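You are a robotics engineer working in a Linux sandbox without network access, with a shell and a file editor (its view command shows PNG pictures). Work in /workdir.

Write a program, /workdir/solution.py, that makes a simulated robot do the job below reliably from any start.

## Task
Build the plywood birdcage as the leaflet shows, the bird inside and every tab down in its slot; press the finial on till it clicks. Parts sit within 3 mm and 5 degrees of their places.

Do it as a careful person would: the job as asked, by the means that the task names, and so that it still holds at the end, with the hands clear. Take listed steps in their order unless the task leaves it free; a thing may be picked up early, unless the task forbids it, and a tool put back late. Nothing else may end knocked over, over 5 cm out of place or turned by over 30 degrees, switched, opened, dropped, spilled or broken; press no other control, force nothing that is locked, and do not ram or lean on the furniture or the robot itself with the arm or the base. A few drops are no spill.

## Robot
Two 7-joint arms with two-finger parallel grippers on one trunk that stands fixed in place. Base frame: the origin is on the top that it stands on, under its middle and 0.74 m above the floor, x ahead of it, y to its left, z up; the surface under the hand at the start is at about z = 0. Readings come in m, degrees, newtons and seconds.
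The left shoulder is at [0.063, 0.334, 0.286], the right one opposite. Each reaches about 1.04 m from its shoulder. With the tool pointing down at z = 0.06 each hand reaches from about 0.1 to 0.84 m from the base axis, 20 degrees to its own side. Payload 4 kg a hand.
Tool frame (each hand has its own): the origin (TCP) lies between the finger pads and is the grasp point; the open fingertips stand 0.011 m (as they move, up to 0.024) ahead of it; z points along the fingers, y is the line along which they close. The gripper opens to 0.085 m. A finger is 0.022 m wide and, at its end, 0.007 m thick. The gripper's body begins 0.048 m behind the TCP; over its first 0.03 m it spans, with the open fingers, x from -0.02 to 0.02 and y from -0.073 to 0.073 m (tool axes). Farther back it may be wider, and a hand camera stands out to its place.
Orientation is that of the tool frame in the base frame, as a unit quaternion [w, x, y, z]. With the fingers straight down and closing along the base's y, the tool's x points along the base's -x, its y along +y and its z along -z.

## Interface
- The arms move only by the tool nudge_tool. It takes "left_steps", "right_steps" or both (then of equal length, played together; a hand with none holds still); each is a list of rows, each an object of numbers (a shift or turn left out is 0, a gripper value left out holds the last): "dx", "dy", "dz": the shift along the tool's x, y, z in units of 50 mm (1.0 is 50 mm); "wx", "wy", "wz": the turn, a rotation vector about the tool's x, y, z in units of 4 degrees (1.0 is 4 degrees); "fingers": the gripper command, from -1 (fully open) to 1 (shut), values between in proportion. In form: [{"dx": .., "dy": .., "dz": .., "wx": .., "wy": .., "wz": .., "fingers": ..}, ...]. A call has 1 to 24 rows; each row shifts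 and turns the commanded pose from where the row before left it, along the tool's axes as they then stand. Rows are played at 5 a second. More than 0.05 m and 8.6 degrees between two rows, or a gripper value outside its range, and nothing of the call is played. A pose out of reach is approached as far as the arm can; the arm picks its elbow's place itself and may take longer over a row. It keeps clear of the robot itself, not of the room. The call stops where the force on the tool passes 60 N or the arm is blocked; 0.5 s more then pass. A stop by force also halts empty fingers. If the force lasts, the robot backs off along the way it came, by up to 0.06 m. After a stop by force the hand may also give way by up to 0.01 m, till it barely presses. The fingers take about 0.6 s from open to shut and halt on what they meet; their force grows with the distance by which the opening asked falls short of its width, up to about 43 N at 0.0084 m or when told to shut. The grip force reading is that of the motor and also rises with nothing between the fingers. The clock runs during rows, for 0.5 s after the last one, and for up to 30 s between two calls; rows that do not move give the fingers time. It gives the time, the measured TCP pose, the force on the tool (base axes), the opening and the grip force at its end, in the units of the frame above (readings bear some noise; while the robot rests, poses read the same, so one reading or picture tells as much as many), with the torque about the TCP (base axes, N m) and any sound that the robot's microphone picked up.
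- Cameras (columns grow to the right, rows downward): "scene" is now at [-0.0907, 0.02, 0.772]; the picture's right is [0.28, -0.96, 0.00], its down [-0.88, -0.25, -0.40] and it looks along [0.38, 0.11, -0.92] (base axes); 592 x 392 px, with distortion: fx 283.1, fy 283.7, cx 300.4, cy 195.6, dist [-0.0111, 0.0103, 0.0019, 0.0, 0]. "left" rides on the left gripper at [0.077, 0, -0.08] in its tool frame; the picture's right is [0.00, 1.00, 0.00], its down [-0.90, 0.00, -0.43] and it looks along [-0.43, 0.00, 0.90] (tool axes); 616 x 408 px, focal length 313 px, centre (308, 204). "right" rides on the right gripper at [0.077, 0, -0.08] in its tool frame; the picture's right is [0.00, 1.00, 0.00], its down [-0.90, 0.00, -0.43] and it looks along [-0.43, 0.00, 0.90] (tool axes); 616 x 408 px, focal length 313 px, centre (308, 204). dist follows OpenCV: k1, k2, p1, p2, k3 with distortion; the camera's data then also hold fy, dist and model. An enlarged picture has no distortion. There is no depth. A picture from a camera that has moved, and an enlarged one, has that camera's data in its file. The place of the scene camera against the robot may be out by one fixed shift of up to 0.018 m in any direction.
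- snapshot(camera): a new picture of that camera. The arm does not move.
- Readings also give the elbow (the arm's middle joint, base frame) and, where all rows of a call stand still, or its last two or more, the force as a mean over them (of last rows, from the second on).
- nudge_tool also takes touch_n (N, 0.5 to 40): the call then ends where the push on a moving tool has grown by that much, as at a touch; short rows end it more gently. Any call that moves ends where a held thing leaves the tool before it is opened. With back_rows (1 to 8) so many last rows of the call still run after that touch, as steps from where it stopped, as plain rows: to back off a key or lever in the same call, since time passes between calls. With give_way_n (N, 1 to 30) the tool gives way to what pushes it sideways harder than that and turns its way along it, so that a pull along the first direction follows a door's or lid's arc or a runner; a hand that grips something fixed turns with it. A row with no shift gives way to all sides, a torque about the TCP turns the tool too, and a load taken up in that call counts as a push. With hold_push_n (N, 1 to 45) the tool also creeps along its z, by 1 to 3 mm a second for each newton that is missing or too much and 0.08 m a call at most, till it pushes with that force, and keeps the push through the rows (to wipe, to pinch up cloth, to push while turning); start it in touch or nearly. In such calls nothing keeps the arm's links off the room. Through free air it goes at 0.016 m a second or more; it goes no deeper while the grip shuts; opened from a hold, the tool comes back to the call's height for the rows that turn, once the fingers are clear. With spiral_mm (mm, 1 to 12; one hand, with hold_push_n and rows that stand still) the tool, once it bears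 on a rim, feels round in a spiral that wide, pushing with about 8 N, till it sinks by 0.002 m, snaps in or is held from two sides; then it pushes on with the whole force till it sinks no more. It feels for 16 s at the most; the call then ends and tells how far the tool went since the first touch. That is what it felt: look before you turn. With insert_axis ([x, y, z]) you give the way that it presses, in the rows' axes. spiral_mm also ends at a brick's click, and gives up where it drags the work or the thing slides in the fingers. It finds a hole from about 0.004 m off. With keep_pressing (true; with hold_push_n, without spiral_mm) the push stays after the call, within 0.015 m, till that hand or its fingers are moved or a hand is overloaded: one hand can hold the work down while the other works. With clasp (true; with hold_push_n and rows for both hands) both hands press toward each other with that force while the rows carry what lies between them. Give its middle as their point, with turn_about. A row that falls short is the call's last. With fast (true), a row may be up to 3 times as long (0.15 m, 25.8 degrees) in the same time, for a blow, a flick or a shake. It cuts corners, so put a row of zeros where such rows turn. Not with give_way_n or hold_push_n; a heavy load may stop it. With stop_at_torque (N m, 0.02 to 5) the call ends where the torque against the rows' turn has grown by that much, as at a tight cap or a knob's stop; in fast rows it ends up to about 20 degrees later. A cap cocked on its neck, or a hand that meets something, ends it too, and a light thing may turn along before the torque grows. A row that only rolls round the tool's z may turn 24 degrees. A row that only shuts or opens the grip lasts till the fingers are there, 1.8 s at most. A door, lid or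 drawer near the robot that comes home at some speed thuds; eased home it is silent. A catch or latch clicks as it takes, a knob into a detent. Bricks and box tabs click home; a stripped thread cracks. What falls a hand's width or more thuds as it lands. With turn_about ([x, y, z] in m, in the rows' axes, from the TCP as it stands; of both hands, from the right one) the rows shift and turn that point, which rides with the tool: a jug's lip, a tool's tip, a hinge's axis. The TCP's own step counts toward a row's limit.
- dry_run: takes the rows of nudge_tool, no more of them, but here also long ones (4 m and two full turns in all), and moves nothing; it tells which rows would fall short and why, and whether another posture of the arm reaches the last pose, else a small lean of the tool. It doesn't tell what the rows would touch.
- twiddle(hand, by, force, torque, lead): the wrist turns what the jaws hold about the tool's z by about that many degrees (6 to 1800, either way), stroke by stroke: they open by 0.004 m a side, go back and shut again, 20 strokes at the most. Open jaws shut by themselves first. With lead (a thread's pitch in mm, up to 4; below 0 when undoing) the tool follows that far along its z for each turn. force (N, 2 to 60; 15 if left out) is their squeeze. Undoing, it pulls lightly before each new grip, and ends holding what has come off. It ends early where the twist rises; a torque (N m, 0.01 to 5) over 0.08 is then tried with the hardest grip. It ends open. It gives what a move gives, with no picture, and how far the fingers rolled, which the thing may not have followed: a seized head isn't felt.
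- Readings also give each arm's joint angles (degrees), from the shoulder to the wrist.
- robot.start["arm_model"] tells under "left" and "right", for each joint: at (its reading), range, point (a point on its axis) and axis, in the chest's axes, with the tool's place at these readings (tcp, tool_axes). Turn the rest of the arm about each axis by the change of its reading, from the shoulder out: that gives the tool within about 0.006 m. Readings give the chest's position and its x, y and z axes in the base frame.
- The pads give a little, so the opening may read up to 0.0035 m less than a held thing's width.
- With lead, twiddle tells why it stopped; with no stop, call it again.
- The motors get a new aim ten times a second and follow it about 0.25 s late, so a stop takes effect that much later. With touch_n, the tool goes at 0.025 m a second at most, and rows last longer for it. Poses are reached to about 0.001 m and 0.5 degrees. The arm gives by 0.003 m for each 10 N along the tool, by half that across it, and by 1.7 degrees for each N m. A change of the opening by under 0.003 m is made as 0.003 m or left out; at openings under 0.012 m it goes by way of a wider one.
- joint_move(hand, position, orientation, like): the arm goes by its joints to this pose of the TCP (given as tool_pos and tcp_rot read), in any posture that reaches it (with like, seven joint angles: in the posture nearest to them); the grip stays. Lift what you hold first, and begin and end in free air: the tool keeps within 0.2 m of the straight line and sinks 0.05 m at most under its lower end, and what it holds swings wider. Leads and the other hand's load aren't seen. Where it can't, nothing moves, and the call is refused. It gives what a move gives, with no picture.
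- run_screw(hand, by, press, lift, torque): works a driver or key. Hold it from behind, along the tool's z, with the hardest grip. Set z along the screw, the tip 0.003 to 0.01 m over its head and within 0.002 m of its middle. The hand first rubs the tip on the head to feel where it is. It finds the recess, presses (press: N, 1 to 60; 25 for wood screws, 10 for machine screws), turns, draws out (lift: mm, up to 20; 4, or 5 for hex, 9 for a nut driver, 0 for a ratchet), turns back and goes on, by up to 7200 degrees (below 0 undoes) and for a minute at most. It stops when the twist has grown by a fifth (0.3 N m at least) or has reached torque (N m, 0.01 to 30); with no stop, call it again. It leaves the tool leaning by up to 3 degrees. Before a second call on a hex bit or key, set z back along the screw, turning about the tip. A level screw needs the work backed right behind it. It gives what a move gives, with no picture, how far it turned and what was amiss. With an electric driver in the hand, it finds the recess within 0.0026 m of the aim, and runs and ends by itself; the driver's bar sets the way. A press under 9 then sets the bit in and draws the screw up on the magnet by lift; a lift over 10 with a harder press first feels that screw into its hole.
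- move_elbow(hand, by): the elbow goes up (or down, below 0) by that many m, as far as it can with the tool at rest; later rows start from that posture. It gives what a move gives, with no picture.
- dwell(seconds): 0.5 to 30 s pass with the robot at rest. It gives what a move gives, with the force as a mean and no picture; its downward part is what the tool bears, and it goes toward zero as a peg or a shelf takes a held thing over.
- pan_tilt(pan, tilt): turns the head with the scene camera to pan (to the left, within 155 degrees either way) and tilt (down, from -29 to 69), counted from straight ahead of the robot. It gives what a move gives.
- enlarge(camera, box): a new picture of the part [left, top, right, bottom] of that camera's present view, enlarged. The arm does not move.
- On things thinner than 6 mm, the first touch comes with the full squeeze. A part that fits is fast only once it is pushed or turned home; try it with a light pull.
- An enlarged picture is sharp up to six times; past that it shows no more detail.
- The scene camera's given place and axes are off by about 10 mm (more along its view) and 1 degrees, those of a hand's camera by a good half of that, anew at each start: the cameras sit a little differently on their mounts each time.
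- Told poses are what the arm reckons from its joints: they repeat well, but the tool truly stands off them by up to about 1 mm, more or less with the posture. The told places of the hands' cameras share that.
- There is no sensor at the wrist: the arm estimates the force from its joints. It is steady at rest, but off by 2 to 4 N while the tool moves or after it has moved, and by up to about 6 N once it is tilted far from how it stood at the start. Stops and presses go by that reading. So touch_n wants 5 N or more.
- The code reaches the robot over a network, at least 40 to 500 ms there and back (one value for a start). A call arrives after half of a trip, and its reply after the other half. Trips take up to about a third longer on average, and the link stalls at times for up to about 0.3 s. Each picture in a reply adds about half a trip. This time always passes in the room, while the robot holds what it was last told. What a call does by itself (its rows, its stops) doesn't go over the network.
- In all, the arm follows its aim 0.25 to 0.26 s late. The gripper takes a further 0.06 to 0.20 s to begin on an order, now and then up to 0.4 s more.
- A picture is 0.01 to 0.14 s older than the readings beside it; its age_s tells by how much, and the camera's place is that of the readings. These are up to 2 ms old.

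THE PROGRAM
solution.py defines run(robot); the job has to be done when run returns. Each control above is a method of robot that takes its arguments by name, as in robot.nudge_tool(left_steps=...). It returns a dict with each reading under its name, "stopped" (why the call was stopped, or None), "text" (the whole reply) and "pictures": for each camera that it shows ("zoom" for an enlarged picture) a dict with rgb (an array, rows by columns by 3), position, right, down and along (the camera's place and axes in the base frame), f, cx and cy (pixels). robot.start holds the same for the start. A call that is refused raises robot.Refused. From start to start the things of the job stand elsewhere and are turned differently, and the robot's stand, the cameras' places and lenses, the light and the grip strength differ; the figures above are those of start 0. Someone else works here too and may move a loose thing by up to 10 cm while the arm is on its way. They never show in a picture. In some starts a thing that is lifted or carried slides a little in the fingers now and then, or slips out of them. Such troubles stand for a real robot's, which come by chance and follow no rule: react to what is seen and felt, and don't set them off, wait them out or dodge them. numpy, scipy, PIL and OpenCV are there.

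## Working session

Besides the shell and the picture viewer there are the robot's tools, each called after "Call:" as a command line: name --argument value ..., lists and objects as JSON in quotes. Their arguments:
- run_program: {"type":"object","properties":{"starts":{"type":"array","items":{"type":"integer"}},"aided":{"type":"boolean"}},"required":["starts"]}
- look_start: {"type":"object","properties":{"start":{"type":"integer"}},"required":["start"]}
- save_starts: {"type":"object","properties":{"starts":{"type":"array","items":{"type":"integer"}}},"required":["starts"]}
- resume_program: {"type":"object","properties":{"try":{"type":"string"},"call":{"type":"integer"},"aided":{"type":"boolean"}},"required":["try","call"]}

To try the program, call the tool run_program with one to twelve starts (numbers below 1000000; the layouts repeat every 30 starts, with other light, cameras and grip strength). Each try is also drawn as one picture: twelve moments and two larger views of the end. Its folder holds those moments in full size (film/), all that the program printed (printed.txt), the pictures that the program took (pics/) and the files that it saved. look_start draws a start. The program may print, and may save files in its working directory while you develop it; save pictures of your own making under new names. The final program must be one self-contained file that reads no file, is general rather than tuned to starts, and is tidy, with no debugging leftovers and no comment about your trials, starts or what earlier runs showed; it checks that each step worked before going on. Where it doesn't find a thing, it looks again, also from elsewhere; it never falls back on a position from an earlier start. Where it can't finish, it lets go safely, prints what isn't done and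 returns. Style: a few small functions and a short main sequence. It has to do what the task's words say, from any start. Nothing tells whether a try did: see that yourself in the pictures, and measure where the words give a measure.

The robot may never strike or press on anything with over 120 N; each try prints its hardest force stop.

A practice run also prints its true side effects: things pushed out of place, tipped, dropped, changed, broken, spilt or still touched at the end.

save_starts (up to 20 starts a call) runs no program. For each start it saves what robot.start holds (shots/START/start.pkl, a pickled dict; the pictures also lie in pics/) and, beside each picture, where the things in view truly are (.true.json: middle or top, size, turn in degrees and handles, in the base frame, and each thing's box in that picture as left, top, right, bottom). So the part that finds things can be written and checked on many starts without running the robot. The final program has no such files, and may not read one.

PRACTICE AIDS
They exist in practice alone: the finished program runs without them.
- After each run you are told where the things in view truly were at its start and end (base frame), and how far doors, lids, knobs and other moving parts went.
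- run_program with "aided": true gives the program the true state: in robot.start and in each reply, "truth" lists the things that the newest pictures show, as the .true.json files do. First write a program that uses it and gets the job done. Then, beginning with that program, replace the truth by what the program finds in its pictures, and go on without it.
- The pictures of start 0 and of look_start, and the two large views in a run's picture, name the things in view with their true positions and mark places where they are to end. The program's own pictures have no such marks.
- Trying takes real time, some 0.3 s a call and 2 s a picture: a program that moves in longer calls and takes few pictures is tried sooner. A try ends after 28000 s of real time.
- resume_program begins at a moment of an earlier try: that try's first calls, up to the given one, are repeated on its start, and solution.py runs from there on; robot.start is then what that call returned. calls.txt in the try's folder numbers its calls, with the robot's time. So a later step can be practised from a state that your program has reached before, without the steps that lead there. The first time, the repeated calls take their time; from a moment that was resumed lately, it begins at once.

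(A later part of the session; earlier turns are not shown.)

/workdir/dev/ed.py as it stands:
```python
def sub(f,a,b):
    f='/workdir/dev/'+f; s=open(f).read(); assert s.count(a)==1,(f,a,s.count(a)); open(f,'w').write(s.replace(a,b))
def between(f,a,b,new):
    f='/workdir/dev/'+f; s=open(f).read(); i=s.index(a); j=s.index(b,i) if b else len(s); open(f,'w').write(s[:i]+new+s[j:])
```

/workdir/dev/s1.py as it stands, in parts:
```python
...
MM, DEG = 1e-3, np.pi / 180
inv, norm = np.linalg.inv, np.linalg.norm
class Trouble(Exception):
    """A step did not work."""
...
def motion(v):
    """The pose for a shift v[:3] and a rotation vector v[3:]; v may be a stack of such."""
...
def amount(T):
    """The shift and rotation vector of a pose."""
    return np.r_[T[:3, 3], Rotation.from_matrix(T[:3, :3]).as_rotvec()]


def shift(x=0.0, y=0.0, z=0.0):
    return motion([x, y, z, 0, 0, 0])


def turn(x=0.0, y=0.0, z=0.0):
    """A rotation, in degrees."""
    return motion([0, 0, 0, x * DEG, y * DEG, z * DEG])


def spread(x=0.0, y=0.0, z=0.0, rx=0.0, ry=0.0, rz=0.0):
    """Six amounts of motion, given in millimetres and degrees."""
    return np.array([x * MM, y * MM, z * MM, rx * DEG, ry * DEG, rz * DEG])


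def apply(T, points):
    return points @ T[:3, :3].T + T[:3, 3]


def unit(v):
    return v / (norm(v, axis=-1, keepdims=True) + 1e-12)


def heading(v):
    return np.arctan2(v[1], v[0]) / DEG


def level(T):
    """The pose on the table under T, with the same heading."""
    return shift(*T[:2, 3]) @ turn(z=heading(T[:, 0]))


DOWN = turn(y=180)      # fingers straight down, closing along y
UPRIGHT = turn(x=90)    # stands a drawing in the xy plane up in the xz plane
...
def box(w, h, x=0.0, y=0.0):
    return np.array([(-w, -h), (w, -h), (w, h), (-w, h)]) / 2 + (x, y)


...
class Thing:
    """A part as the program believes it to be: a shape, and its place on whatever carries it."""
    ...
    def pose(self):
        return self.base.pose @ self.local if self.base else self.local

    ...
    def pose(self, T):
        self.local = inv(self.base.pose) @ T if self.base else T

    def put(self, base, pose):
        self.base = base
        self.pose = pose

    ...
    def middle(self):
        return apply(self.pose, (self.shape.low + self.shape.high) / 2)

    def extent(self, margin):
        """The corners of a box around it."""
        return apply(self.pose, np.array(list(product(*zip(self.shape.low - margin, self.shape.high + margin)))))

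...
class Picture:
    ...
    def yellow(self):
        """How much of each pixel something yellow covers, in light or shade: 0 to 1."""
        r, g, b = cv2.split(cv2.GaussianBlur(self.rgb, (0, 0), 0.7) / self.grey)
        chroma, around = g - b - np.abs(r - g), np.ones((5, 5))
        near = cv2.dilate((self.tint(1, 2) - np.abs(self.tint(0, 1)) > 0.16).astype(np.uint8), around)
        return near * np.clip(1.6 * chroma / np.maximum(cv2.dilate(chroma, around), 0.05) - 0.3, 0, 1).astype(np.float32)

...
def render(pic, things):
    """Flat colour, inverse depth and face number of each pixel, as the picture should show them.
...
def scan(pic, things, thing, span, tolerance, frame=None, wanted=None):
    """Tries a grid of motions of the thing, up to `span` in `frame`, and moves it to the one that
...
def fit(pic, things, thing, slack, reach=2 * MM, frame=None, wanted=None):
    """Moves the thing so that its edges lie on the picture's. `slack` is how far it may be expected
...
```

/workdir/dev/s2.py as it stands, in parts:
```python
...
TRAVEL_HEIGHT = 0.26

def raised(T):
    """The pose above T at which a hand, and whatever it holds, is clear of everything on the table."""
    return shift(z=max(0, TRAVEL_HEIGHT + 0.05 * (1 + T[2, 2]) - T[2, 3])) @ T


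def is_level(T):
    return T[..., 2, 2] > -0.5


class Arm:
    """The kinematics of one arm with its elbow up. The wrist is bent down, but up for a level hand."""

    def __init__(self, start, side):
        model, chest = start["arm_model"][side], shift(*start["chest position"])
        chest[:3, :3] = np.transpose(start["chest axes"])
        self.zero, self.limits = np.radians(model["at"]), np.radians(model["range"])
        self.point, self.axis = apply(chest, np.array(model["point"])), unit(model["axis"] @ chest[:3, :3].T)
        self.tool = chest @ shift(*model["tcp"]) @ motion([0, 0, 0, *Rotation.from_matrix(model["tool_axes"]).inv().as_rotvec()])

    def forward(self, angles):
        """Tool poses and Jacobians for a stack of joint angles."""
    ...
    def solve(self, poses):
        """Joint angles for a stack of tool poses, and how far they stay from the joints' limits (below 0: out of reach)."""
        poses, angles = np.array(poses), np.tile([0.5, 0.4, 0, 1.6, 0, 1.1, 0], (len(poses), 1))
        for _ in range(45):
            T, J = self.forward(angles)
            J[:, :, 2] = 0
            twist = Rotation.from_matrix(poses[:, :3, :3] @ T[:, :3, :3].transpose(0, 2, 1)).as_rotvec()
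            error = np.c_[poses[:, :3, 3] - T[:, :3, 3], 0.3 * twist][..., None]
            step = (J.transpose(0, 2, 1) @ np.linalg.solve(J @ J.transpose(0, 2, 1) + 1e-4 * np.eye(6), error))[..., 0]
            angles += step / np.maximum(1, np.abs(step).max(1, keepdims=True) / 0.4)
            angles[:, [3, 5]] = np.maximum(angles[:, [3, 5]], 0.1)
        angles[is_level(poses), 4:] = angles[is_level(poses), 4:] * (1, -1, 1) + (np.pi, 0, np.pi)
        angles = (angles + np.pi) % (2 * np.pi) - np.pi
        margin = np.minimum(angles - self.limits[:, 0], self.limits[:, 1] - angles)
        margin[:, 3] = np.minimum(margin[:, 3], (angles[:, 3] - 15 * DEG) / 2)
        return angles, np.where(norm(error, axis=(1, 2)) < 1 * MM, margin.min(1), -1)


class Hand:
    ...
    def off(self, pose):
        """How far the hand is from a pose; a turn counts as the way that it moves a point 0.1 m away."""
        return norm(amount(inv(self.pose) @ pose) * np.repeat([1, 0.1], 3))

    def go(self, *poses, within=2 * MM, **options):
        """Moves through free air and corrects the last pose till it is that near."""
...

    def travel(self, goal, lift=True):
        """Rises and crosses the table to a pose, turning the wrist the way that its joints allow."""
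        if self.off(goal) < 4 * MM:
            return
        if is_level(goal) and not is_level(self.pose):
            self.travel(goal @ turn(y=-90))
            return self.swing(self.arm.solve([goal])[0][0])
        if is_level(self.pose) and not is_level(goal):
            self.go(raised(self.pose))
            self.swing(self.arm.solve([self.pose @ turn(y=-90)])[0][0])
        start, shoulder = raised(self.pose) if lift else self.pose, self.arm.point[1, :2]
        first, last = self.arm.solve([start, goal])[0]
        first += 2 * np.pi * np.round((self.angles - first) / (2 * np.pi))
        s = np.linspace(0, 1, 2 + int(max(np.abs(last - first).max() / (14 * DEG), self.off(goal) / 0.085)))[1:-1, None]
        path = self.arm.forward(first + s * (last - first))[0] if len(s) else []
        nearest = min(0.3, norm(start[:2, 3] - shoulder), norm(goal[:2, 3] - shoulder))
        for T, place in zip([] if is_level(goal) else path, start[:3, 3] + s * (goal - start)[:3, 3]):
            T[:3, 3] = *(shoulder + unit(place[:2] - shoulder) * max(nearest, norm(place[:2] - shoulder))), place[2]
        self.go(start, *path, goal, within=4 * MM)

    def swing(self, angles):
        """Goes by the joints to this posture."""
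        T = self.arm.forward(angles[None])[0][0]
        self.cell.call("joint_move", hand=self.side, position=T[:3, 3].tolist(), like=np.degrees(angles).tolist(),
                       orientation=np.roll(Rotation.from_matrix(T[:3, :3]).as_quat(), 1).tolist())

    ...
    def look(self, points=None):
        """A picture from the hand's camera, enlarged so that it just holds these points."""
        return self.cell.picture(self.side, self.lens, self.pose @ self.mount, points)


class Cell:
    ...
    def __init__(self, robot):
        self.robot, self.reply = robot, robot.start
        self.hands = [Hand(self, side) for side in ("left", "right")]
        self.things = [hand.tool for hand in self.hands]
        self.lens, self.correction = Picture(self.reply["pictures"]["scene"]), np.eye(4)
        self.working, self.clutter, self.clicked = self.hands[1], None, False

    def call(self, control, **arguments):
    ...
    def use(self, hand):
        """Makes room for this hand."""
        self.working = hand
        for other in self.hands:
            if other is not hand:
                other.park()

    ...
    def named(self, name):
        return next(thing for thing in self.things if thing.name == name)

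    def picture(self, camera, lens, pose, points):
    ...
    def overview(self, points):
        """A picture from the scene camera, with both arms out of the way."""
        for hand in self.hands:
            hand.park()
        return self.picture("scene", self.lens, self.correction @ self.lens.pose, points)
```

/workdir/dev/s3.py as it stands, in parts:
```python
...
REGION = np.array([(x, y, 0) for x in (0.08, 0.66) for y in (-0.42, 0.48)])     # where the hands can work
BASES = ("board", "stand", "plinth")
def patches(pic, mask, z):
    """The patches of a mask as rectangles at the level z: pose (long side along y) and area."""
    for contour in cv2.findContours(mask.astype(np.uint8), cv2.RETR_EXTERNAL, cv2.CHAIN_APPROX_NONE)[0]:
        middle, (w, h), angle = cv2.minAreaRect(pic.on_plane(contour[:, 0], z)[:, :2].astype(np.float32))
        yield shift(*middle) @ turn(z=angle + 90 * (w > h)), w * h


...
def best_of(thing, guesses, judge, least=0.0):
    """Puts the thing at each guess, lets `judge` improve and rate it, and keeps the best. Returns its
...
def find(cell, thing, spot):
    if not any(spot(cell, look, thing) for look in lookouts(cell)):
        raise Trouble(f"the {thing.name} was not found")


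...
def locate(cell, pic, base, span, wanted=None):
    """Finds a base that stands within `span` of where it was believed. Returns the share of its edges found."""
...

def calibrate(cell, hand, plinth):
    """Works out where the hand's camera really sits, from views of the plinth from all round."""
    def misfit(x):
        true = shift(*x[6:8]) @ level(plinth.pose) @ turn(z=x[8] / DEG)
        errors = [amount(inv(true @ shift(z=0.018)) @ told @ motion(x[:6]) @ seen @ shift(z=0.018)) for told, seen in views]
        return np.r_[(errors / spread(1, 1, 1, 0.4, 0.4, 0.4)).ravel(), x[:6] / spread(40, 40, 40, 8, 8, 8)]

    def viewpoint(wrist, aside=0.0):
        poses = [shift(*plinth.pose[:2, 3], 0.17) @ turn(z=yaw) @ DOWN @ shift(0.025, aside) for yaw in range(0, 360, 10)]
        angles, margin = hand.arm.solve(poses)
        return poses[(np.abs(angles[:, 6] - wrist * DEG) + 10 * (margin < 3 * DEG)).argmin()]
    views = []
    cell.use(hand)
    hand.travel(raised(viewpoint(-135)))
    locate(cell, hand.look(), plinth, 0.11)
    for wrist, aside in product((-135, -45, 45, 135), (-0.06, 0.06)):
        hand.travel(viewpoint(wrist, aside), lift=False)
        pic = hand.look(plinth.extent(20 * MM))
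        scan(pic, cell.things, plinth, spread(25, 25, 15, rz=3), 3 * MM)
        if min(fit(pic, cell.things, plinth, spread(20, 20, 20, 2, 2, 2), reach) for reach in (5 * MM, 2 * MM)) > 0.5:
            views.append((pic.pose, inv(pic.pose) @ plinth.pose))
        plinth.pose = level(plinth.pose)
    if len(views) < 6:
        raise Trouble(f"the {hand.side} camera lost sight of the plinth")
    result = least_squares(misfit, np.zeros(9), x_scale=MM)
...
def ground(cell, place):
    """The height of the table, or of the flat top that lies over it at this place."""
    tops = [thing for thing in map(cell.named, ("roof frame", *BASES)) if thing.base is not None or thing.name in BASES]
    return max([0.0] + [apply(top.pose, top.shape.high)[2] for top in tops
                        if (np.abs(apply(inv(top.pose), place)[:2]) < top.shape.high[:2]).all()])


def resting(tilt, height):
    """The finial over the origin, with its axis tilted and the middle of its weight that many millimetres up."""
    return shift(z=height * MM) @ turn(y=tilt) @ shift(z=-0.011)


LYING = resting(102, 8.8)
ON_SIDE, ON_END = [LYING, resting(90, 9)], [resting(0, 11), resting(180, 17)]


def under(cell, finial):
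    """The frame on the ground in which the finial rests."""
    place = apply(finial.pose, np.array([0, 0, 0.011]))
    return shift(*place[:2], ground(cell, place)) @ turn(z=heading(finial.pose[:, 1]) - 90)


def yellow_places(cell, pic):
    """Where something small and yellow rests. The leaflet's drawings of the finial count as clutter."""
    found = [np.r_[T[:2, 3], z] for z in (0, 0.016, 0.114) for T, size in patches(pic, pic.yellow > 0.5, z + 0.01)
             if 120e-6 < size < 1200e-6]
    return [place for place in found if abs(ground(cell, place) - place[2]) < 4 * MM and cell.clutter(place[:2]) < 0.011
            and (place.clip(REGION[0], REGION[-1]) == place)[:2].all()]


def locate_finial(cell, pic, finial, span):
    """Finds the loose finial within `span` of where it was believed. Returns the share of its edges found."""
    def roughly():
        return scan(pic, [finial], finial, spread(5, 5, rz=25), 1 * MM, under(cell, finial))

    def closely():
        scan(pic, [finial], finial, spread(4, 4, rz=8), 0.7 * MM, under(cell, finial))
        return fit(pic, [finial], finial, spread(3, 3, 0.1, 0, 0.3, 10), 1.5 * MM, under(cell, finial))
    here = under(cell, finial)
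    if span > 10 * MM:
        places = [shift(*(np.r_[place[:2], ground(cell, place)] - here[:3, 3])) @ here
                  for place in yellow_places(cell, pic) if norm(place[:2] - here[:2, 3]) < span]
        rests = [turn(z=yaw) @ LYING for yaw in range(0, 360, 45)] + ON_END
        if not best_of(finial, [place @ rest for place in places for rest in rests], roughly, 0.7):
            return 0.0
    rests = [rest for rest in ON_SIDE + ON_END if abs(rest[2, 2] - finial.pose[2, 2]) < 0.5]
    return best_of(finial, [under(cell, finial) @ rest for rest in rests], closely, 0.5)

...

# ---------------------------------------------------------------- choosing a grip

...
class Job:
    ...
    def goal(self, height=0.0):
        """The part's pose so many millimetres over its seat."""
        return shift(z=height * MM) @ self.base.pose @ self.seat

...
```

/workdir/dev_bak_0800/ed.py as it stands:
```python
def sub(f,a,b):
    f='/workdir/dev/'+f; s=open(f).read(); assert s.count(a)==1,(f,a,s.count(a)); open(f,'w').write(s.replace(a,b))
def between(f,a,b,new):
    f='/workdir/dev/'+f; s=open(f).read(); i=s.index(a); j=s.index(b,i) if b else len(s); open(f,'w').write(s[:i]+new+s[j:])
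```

```bash
cd /workdir && python3 - <<'E'
exec(open('/workdir/dev/ed.py').read())
# ---------------- s2
between('s2.py','def raised(T):','class Arm:','''def raised(T, height=TRAVEL_HEIGHT):
    """The pose above T at this height. At the travel height a hand and its load clear everything on the table."""
    return shift(z=max(0, height + 0.05 * (1 + T[2, 2]) - T[2, 3])) @ T


''')
sub('s2.py','"""The kinematics of one arm with its elbow up. The wrist is bent down, but up for a level hand."""','"""The kinematics of one arm with its elbow up and its wrist bent down."""')
sub('s2.py','''        angles[is_level(poses), 4:] = angles[is_level(poses), 4:] * (1, -1, 1) + (np.pi, 0, np.pi)
''','')
sub('s2.py','''        margin[:, 3] = np.minimum(margin[:, 3], (angles[:, 3] - 15 * DEG) / 2)
''','''        margin[:, [3, 5]] = np.minimum(margin[:, [3, 5]], (angles[:, [3, 5]] - 15 * DEG) / 2)
''')
between('s2.py','    def travel(self, goal, lift=True):','    def swing(self','''    def way(self, start, goal):
        """Poses from start to goal that keep off the shoulder and turn the wrist as its joints allow."""
        first, last = self.arm.solve([start, goal])[0]
        first += 2 * np.pi * np.round((self.angles - first) / (2 * np.pi))
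        s = np.linspace(0, 1, 3 + int(max(np.abs(last - first).max() / (7 * DEG), norm((goal - start)[:3, 3]) / 0.04)))[1:-1, None]
        path, shoulder = self.arm.forward(first + s * (last - first))[0], self.arm.point[1, :2]
        nearest = min(0.3, norm(start[:2, 3] - shoulder), norm(goal[:2, 3] - shoulder))
        for T, place in zip(path, start[:3, 3] + s * (goal - start)[:3, 3]):
            T[:3, 3] = *(shoulder + unit(place[:2] - shoulder) * max(nearest, norm(place[:2] - shoulder))), place[2]
        return [start, *path, goal]

    def travel(self, goal, height=TRAVEL_HEIGHT):
        """Rises to that height and crosses the table to a pose."""
        if self.off(goal) > 4 * MM:
            self.go(*self.way(raised(self.pose, height), goal), within=4 * MM)

''')
sub('s2.py','''        self.working, self.clutter, self.clicked = self.hands[1], None, False
''','''        self.working, self.move, self.clutter, self.clicked = self.hands[1], None, None, False
''')

# ---------------- s3: finding
between('s3.py','def calibrate(cell, hand, plinth):','    views = []','''def viewpoint(hand, place, wrist, offset):
    """A pose with the fingers down, so far from a place in its own frame, and the wrist rolled by about so much."""
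    poses = [shift(*place) @ turn(z=yaw) @ DOWN @ shift(*offset) for yaw in range(0, 360, 10)]
    angles, margin = hand.arm.solve(poses)
    return poses[(np.abs(angles[:, 6] - wrist * DEG) + 10 * (margin < 3 * DEG)).argmin()]


def calibrate(cell, hand, plinth):
    """Works out where the hand's camera really sits, from views of the plinth from all round."""
    def misfit(x):
        true = shift(*x[6:8]) @ level(plinth.pose) @ turn(z=x[8] / DEG)
        errors = [amount(inv(true @ shift(z=0.018)) @ told @ motion(x[:6]) @ seen @ shift(z=0.018)) for told, seen in views]
        return np.r_[(errors / spread(1, 1, 1, 0.4, 0.4, 0.4)).ravel(), x[:6] / spread(40, 40, 40, 8, 8, 8)]
''')
sub('s3.py','hand.travel(raised(viewpoint(-135)))','hand.travel(viewpoint(hand, plinth.pose[:3, 3], -135, (0.025, 0, -TRAVEL_HEIGHT)))')
sub('s3.py','hand.travel(viewpoint(wrist, aside), lift=False)','hand.travel(viewpoint(hand, plinth.pose[:3, 3], wrist, (0.025, aside, -0.17)), 0.17)')
between('s3.py','def resting(tilt, height):','# ---------------------------------------------------------------- choosing a grip','''def resting(tilt, height):
    """The finial over the origin, with its axis tilted and the middle of its weight that many millimetres up."""
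    return shift(z=height * MM) @ turn(y=tilt) @ shift(z=-0.011)


LYING = resting(102, 8.8)
FINIAL_RESTS = [LYING, resting(90, 9), resting(0, 11), resting(180, 17)]


def under(cell, finial):
    """The frame on the ground in which the finial rests."""
    place = apply(finial.pose, np.array([0, 0, 0.011]))
    return shift(*place[:2], ground(cell, place)) @ turn(z=heading(finial.pose[:, 1]) - 90)


def yellow_places(cell, pic):
    """Where something small and yellow rests. The leaflet's drawings of the finial count as clutter."""
    found = [np.r_[T[:2, 3], z] for z in (0, 0.016, 0.114) for T, size in patches(pic, pic.yellow > 0.5, z + 0.01)
             if 120e-6 < size < 1200e-6]
    return [place for place in found if abs(ground(cell, place) - place[2]) < 4 * MM and cell.clutter(place[:2]) < 0.011
            and (place.clip(REGION[0], REGION[-1]) == place)[:2].all()]


def locate_finial(cell, pic, finial, span):
    """Finds the loose finial within `span` of where it was believed. Returns how well its outline covers the yellow."""
    def judge():
        scan(pic, [finial], finial, spread(6, 6, rz=23 * (abs(finial.pose[2, 2]) < 0.5)), 0.8 * MM, under(cell, finial))
        fit(pic, [finial], finial, spread(3, 3, 0.1, 0, 0.3, 10), 1.5 * MM, under(cell, finial))
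        drawn = render(pic, [finial])[1] > 0
        seen = np.isin(labels, labels[drawn & (labels > 0)])
        return (drawn & seen).sum() / max(1, (drawn | seen).sum())
    labels, here = cv2.connectedComponents((pic.yellow > 0.5).astype(np.uint8))[1], under(cell, finial)
    guesses = [here @ rest for rest in FINIAL_RESTS if abs(rest[2, 2] - finial.pose[2, 2]) < 0.5]
    if span > 10 * MM:
        rests = [turn(z=yaw) @ LYING for yaw in range(0, 360, 45)] + FINIAL_RESTS[2:]
        guesses = [shift(*place[:2], ground(cell, place)) @ rest
                   for place in yellow_places(cell, pic) if norm(place[:2] - here[:2, 3]) < span for rest in rests]
    return best_of(finial, guesses, judge, 0.55)


def spot_finial(cell, look, finial):
    """Whether the finial rests anywhere in a view of the table."""
    before = finial.pose
    for place in sorted(yellow_places(cell, look(REGION)), key=lambda place: norm(place - cell.named("plinth").middle)):
        finial.pose = shift(*place) @ LYING
        if locate_finial(cell, look(finial.extent(0.03)), finial, 0.025):
            return True
    finial.pose = before
    return False


def lying(part, tilts=((0, 0),), step=15):
    """Poses in which the part rests over the origin: at these tilts from lying flat, and turned every way."""
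    if part.name == "finial":
        return [turn(z=yaw) @ LYING for yaw in range(0, 360, step)]
    flat = (np.eye(4) if part.name == "roof frame" else inv(UPRIGHT)) @ shift(*-(part.shape.low + part.shape.high) / 2)
    poses = [turn(z=yaw) @ turn(*tilt) @ turn(y=face) @ flat
             for yaw, tilt, face in product(range(0, 360, step), tilts, (0, 180) if part.name == "bird" else (0,))]
    return [shift(z=-apply(T, part.shape.point)[:, 2].min()) @ T for T in poses]


def locate_fallen(cell, pic, part, span):
    """Finds a fallen part within `span` of where it was believed. Returns the share of its edges found."""
    def judge():
        if scan(pic, [part], part, spread(span / MM, span / MM, rz=7), max(span / 10, 1.2 * MM), shift(*part.middle)) < 0.3:
            return 0.0
        for reach in (span / 6, 2 * MM):
            share = fit(pic, [part], part, spread(1, 1, 0.7, 0.7, 0.7, 1) * span / (3 * MM), reach, shift(*part.middle))
        return share * (apply(part.pose, part.shape.point)[:, 2].min() > -5 * MM)
    if span < 10 * MM:
        return best_of(part, [part.pose], judge, 0.35)
    place = shift(*part.middle[:2], max(ground(cell, part.middle), 0.014) - 0.005)
    for angles, least in (((0, 18), 0.6), ((0, 18, 38, 55, 70, 85), 0.5)):
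        tilts = {tilt for a in angles for tilt in ((a, 0), (-a, 0), (0, a), (0, -a))}
        share = best_of(part, [place @ rest for rest in lying(part, tilts)], judge, least)
        if share:
            return share
    return 0.0


def changes(cell, job):
    """Where the scene camera shows something new since the job began, the likeliest place first."""
    pic = cell.overview(REGION)
    new = np.abs(cv2.GaussianBlur(pic.rgb - job.before.rgb, (0, 0), 1)).max(2) > 0.15 * pic.grey.mean()
    new &= cv2.dilate(render(pic, [job.home])[1], np.ones((7, 7))) == 0
    new = cv2.morphologyEx(cv2.erode(new.astype(np.uint8), np.ones((2, 2))), cv2.MORPH_CLOSE, np.ones((7, 7)))
    found = [(size, T[:3, 3]) for T, size in patches(pic, new, 0.015) if size > 200e-6]
    return [place for _, place in sorted(found, key=lambda patch: -patch[0])
            if min(norm(place[:2] - hand.arm.point[1, :2]) for hand in cell.hands) > 0.16]


def look_down(cell, part):
    """A hand's picture from above of where the part is believed to be."""
    hand = cell.hands[int(part.middle[1] < 0)]
    cell.use(hand)
    hand.travel(viewpoint(hand, part.middle * (1, 1, 0), 0, (0.02, 0, -TRAVEL_HEIGHT)))
    return hand.look(part.extent(0.035) if part.name == "finial" else part.middle + 0.085 * np.c_[box(2, 2), np.zeros(4)])


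def search(cell, job):
    """Finds a loose part, and notes if it has dropped into its seat or back into its home."""
    part = job.part
    if part.name == "finial":
        find(cell, part, spot_finial)
        return locate_finial(cell, look_down(cell, part), part, 0.03)
    berths = [job.home] + [Thing(part.name, job.base, seat) for seat in job.seats]
    for place in [*changes(cell, job)[:3], berths[1].middle, (berths[1].middle + job.home.middle) / 2, job.home.middle]:
        part.pose = shift(*place - part.middle) @ part.pose
        if locate_fallen(cell, look_down(cell, part), part, 0.03):
            for berth in berths:
                if norm(berth.middle - part.middle) < 5 * MM and abs(berth.pose[:3, 0] @ part.pose[:3, 0]) > 0.99:
                    return part.put(berth.base, berth.pose)
            return
    part.put(job.home.base, job.home.pose)
    raise Trouble(f"the {part.name} was not found")


def sight(cell, hand, thing, span, wanted=None):
    """Looks for a thing that is not held, with whatever it stands on. Returns the picture."""
    pic, root = hand.look(None if span > 10 * MM else thing.extent(30 * MM)), thing.root
    if not (locate(cell, pic, root, span, wanted) if root.name in BASES else
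            (locate_finial if root.name == "finial" else locate_fallen)(cell, pic, root, span)):
        raise Trouble(f"the {root.name} is not where it was")
    return pic


''')
E
sed -n '/^def calibrate/,/^def align/p' dev/s3.py | head -14
```

```text
def calibrate(cell, hand, plinth):
    """Works out where the hand's camera really sits, from views of the plinth from all round."""
    def misfit(x):
        true = shift(*x[6:8]) @ level(plinth.pose) @ turn(z=x[8] / DEG)
        errors = [amount(inv(true @ shift(z=0.018)) @ told @ motion(x[:6]) @ seen @ shift(z=0.018)) for told, seen in views]
        return np.r_[(errors / spread(1, 1, 1, 0.4, 0.4, 0.4)).ravel(), x[:6] / spread(40, 40, 40, 8, 8, 8)]
    views = []
    cell.use(hand)
    hand.travel(viewpoint(hand, plinth.pose[:3, 3], -135, (0.025, 0, -TRAVEL_HEIGHT)))
    locate(cell, hand.look(), plinth, 0.11)
    for wrist, aside in product((-135, -45, 45, 135), (-0.06, 0.06)):
        hand.travel(viewpoint(hand, plinth.pose[:3, 3], wrist, (0.025, aside, -0.17)), 0.17)
        pic = hand.look(plinth.extent(20 * MM))
        scan(pic, cell.things, plinth, spread(25, 25, 15, rz=3), 3 * MM)
```

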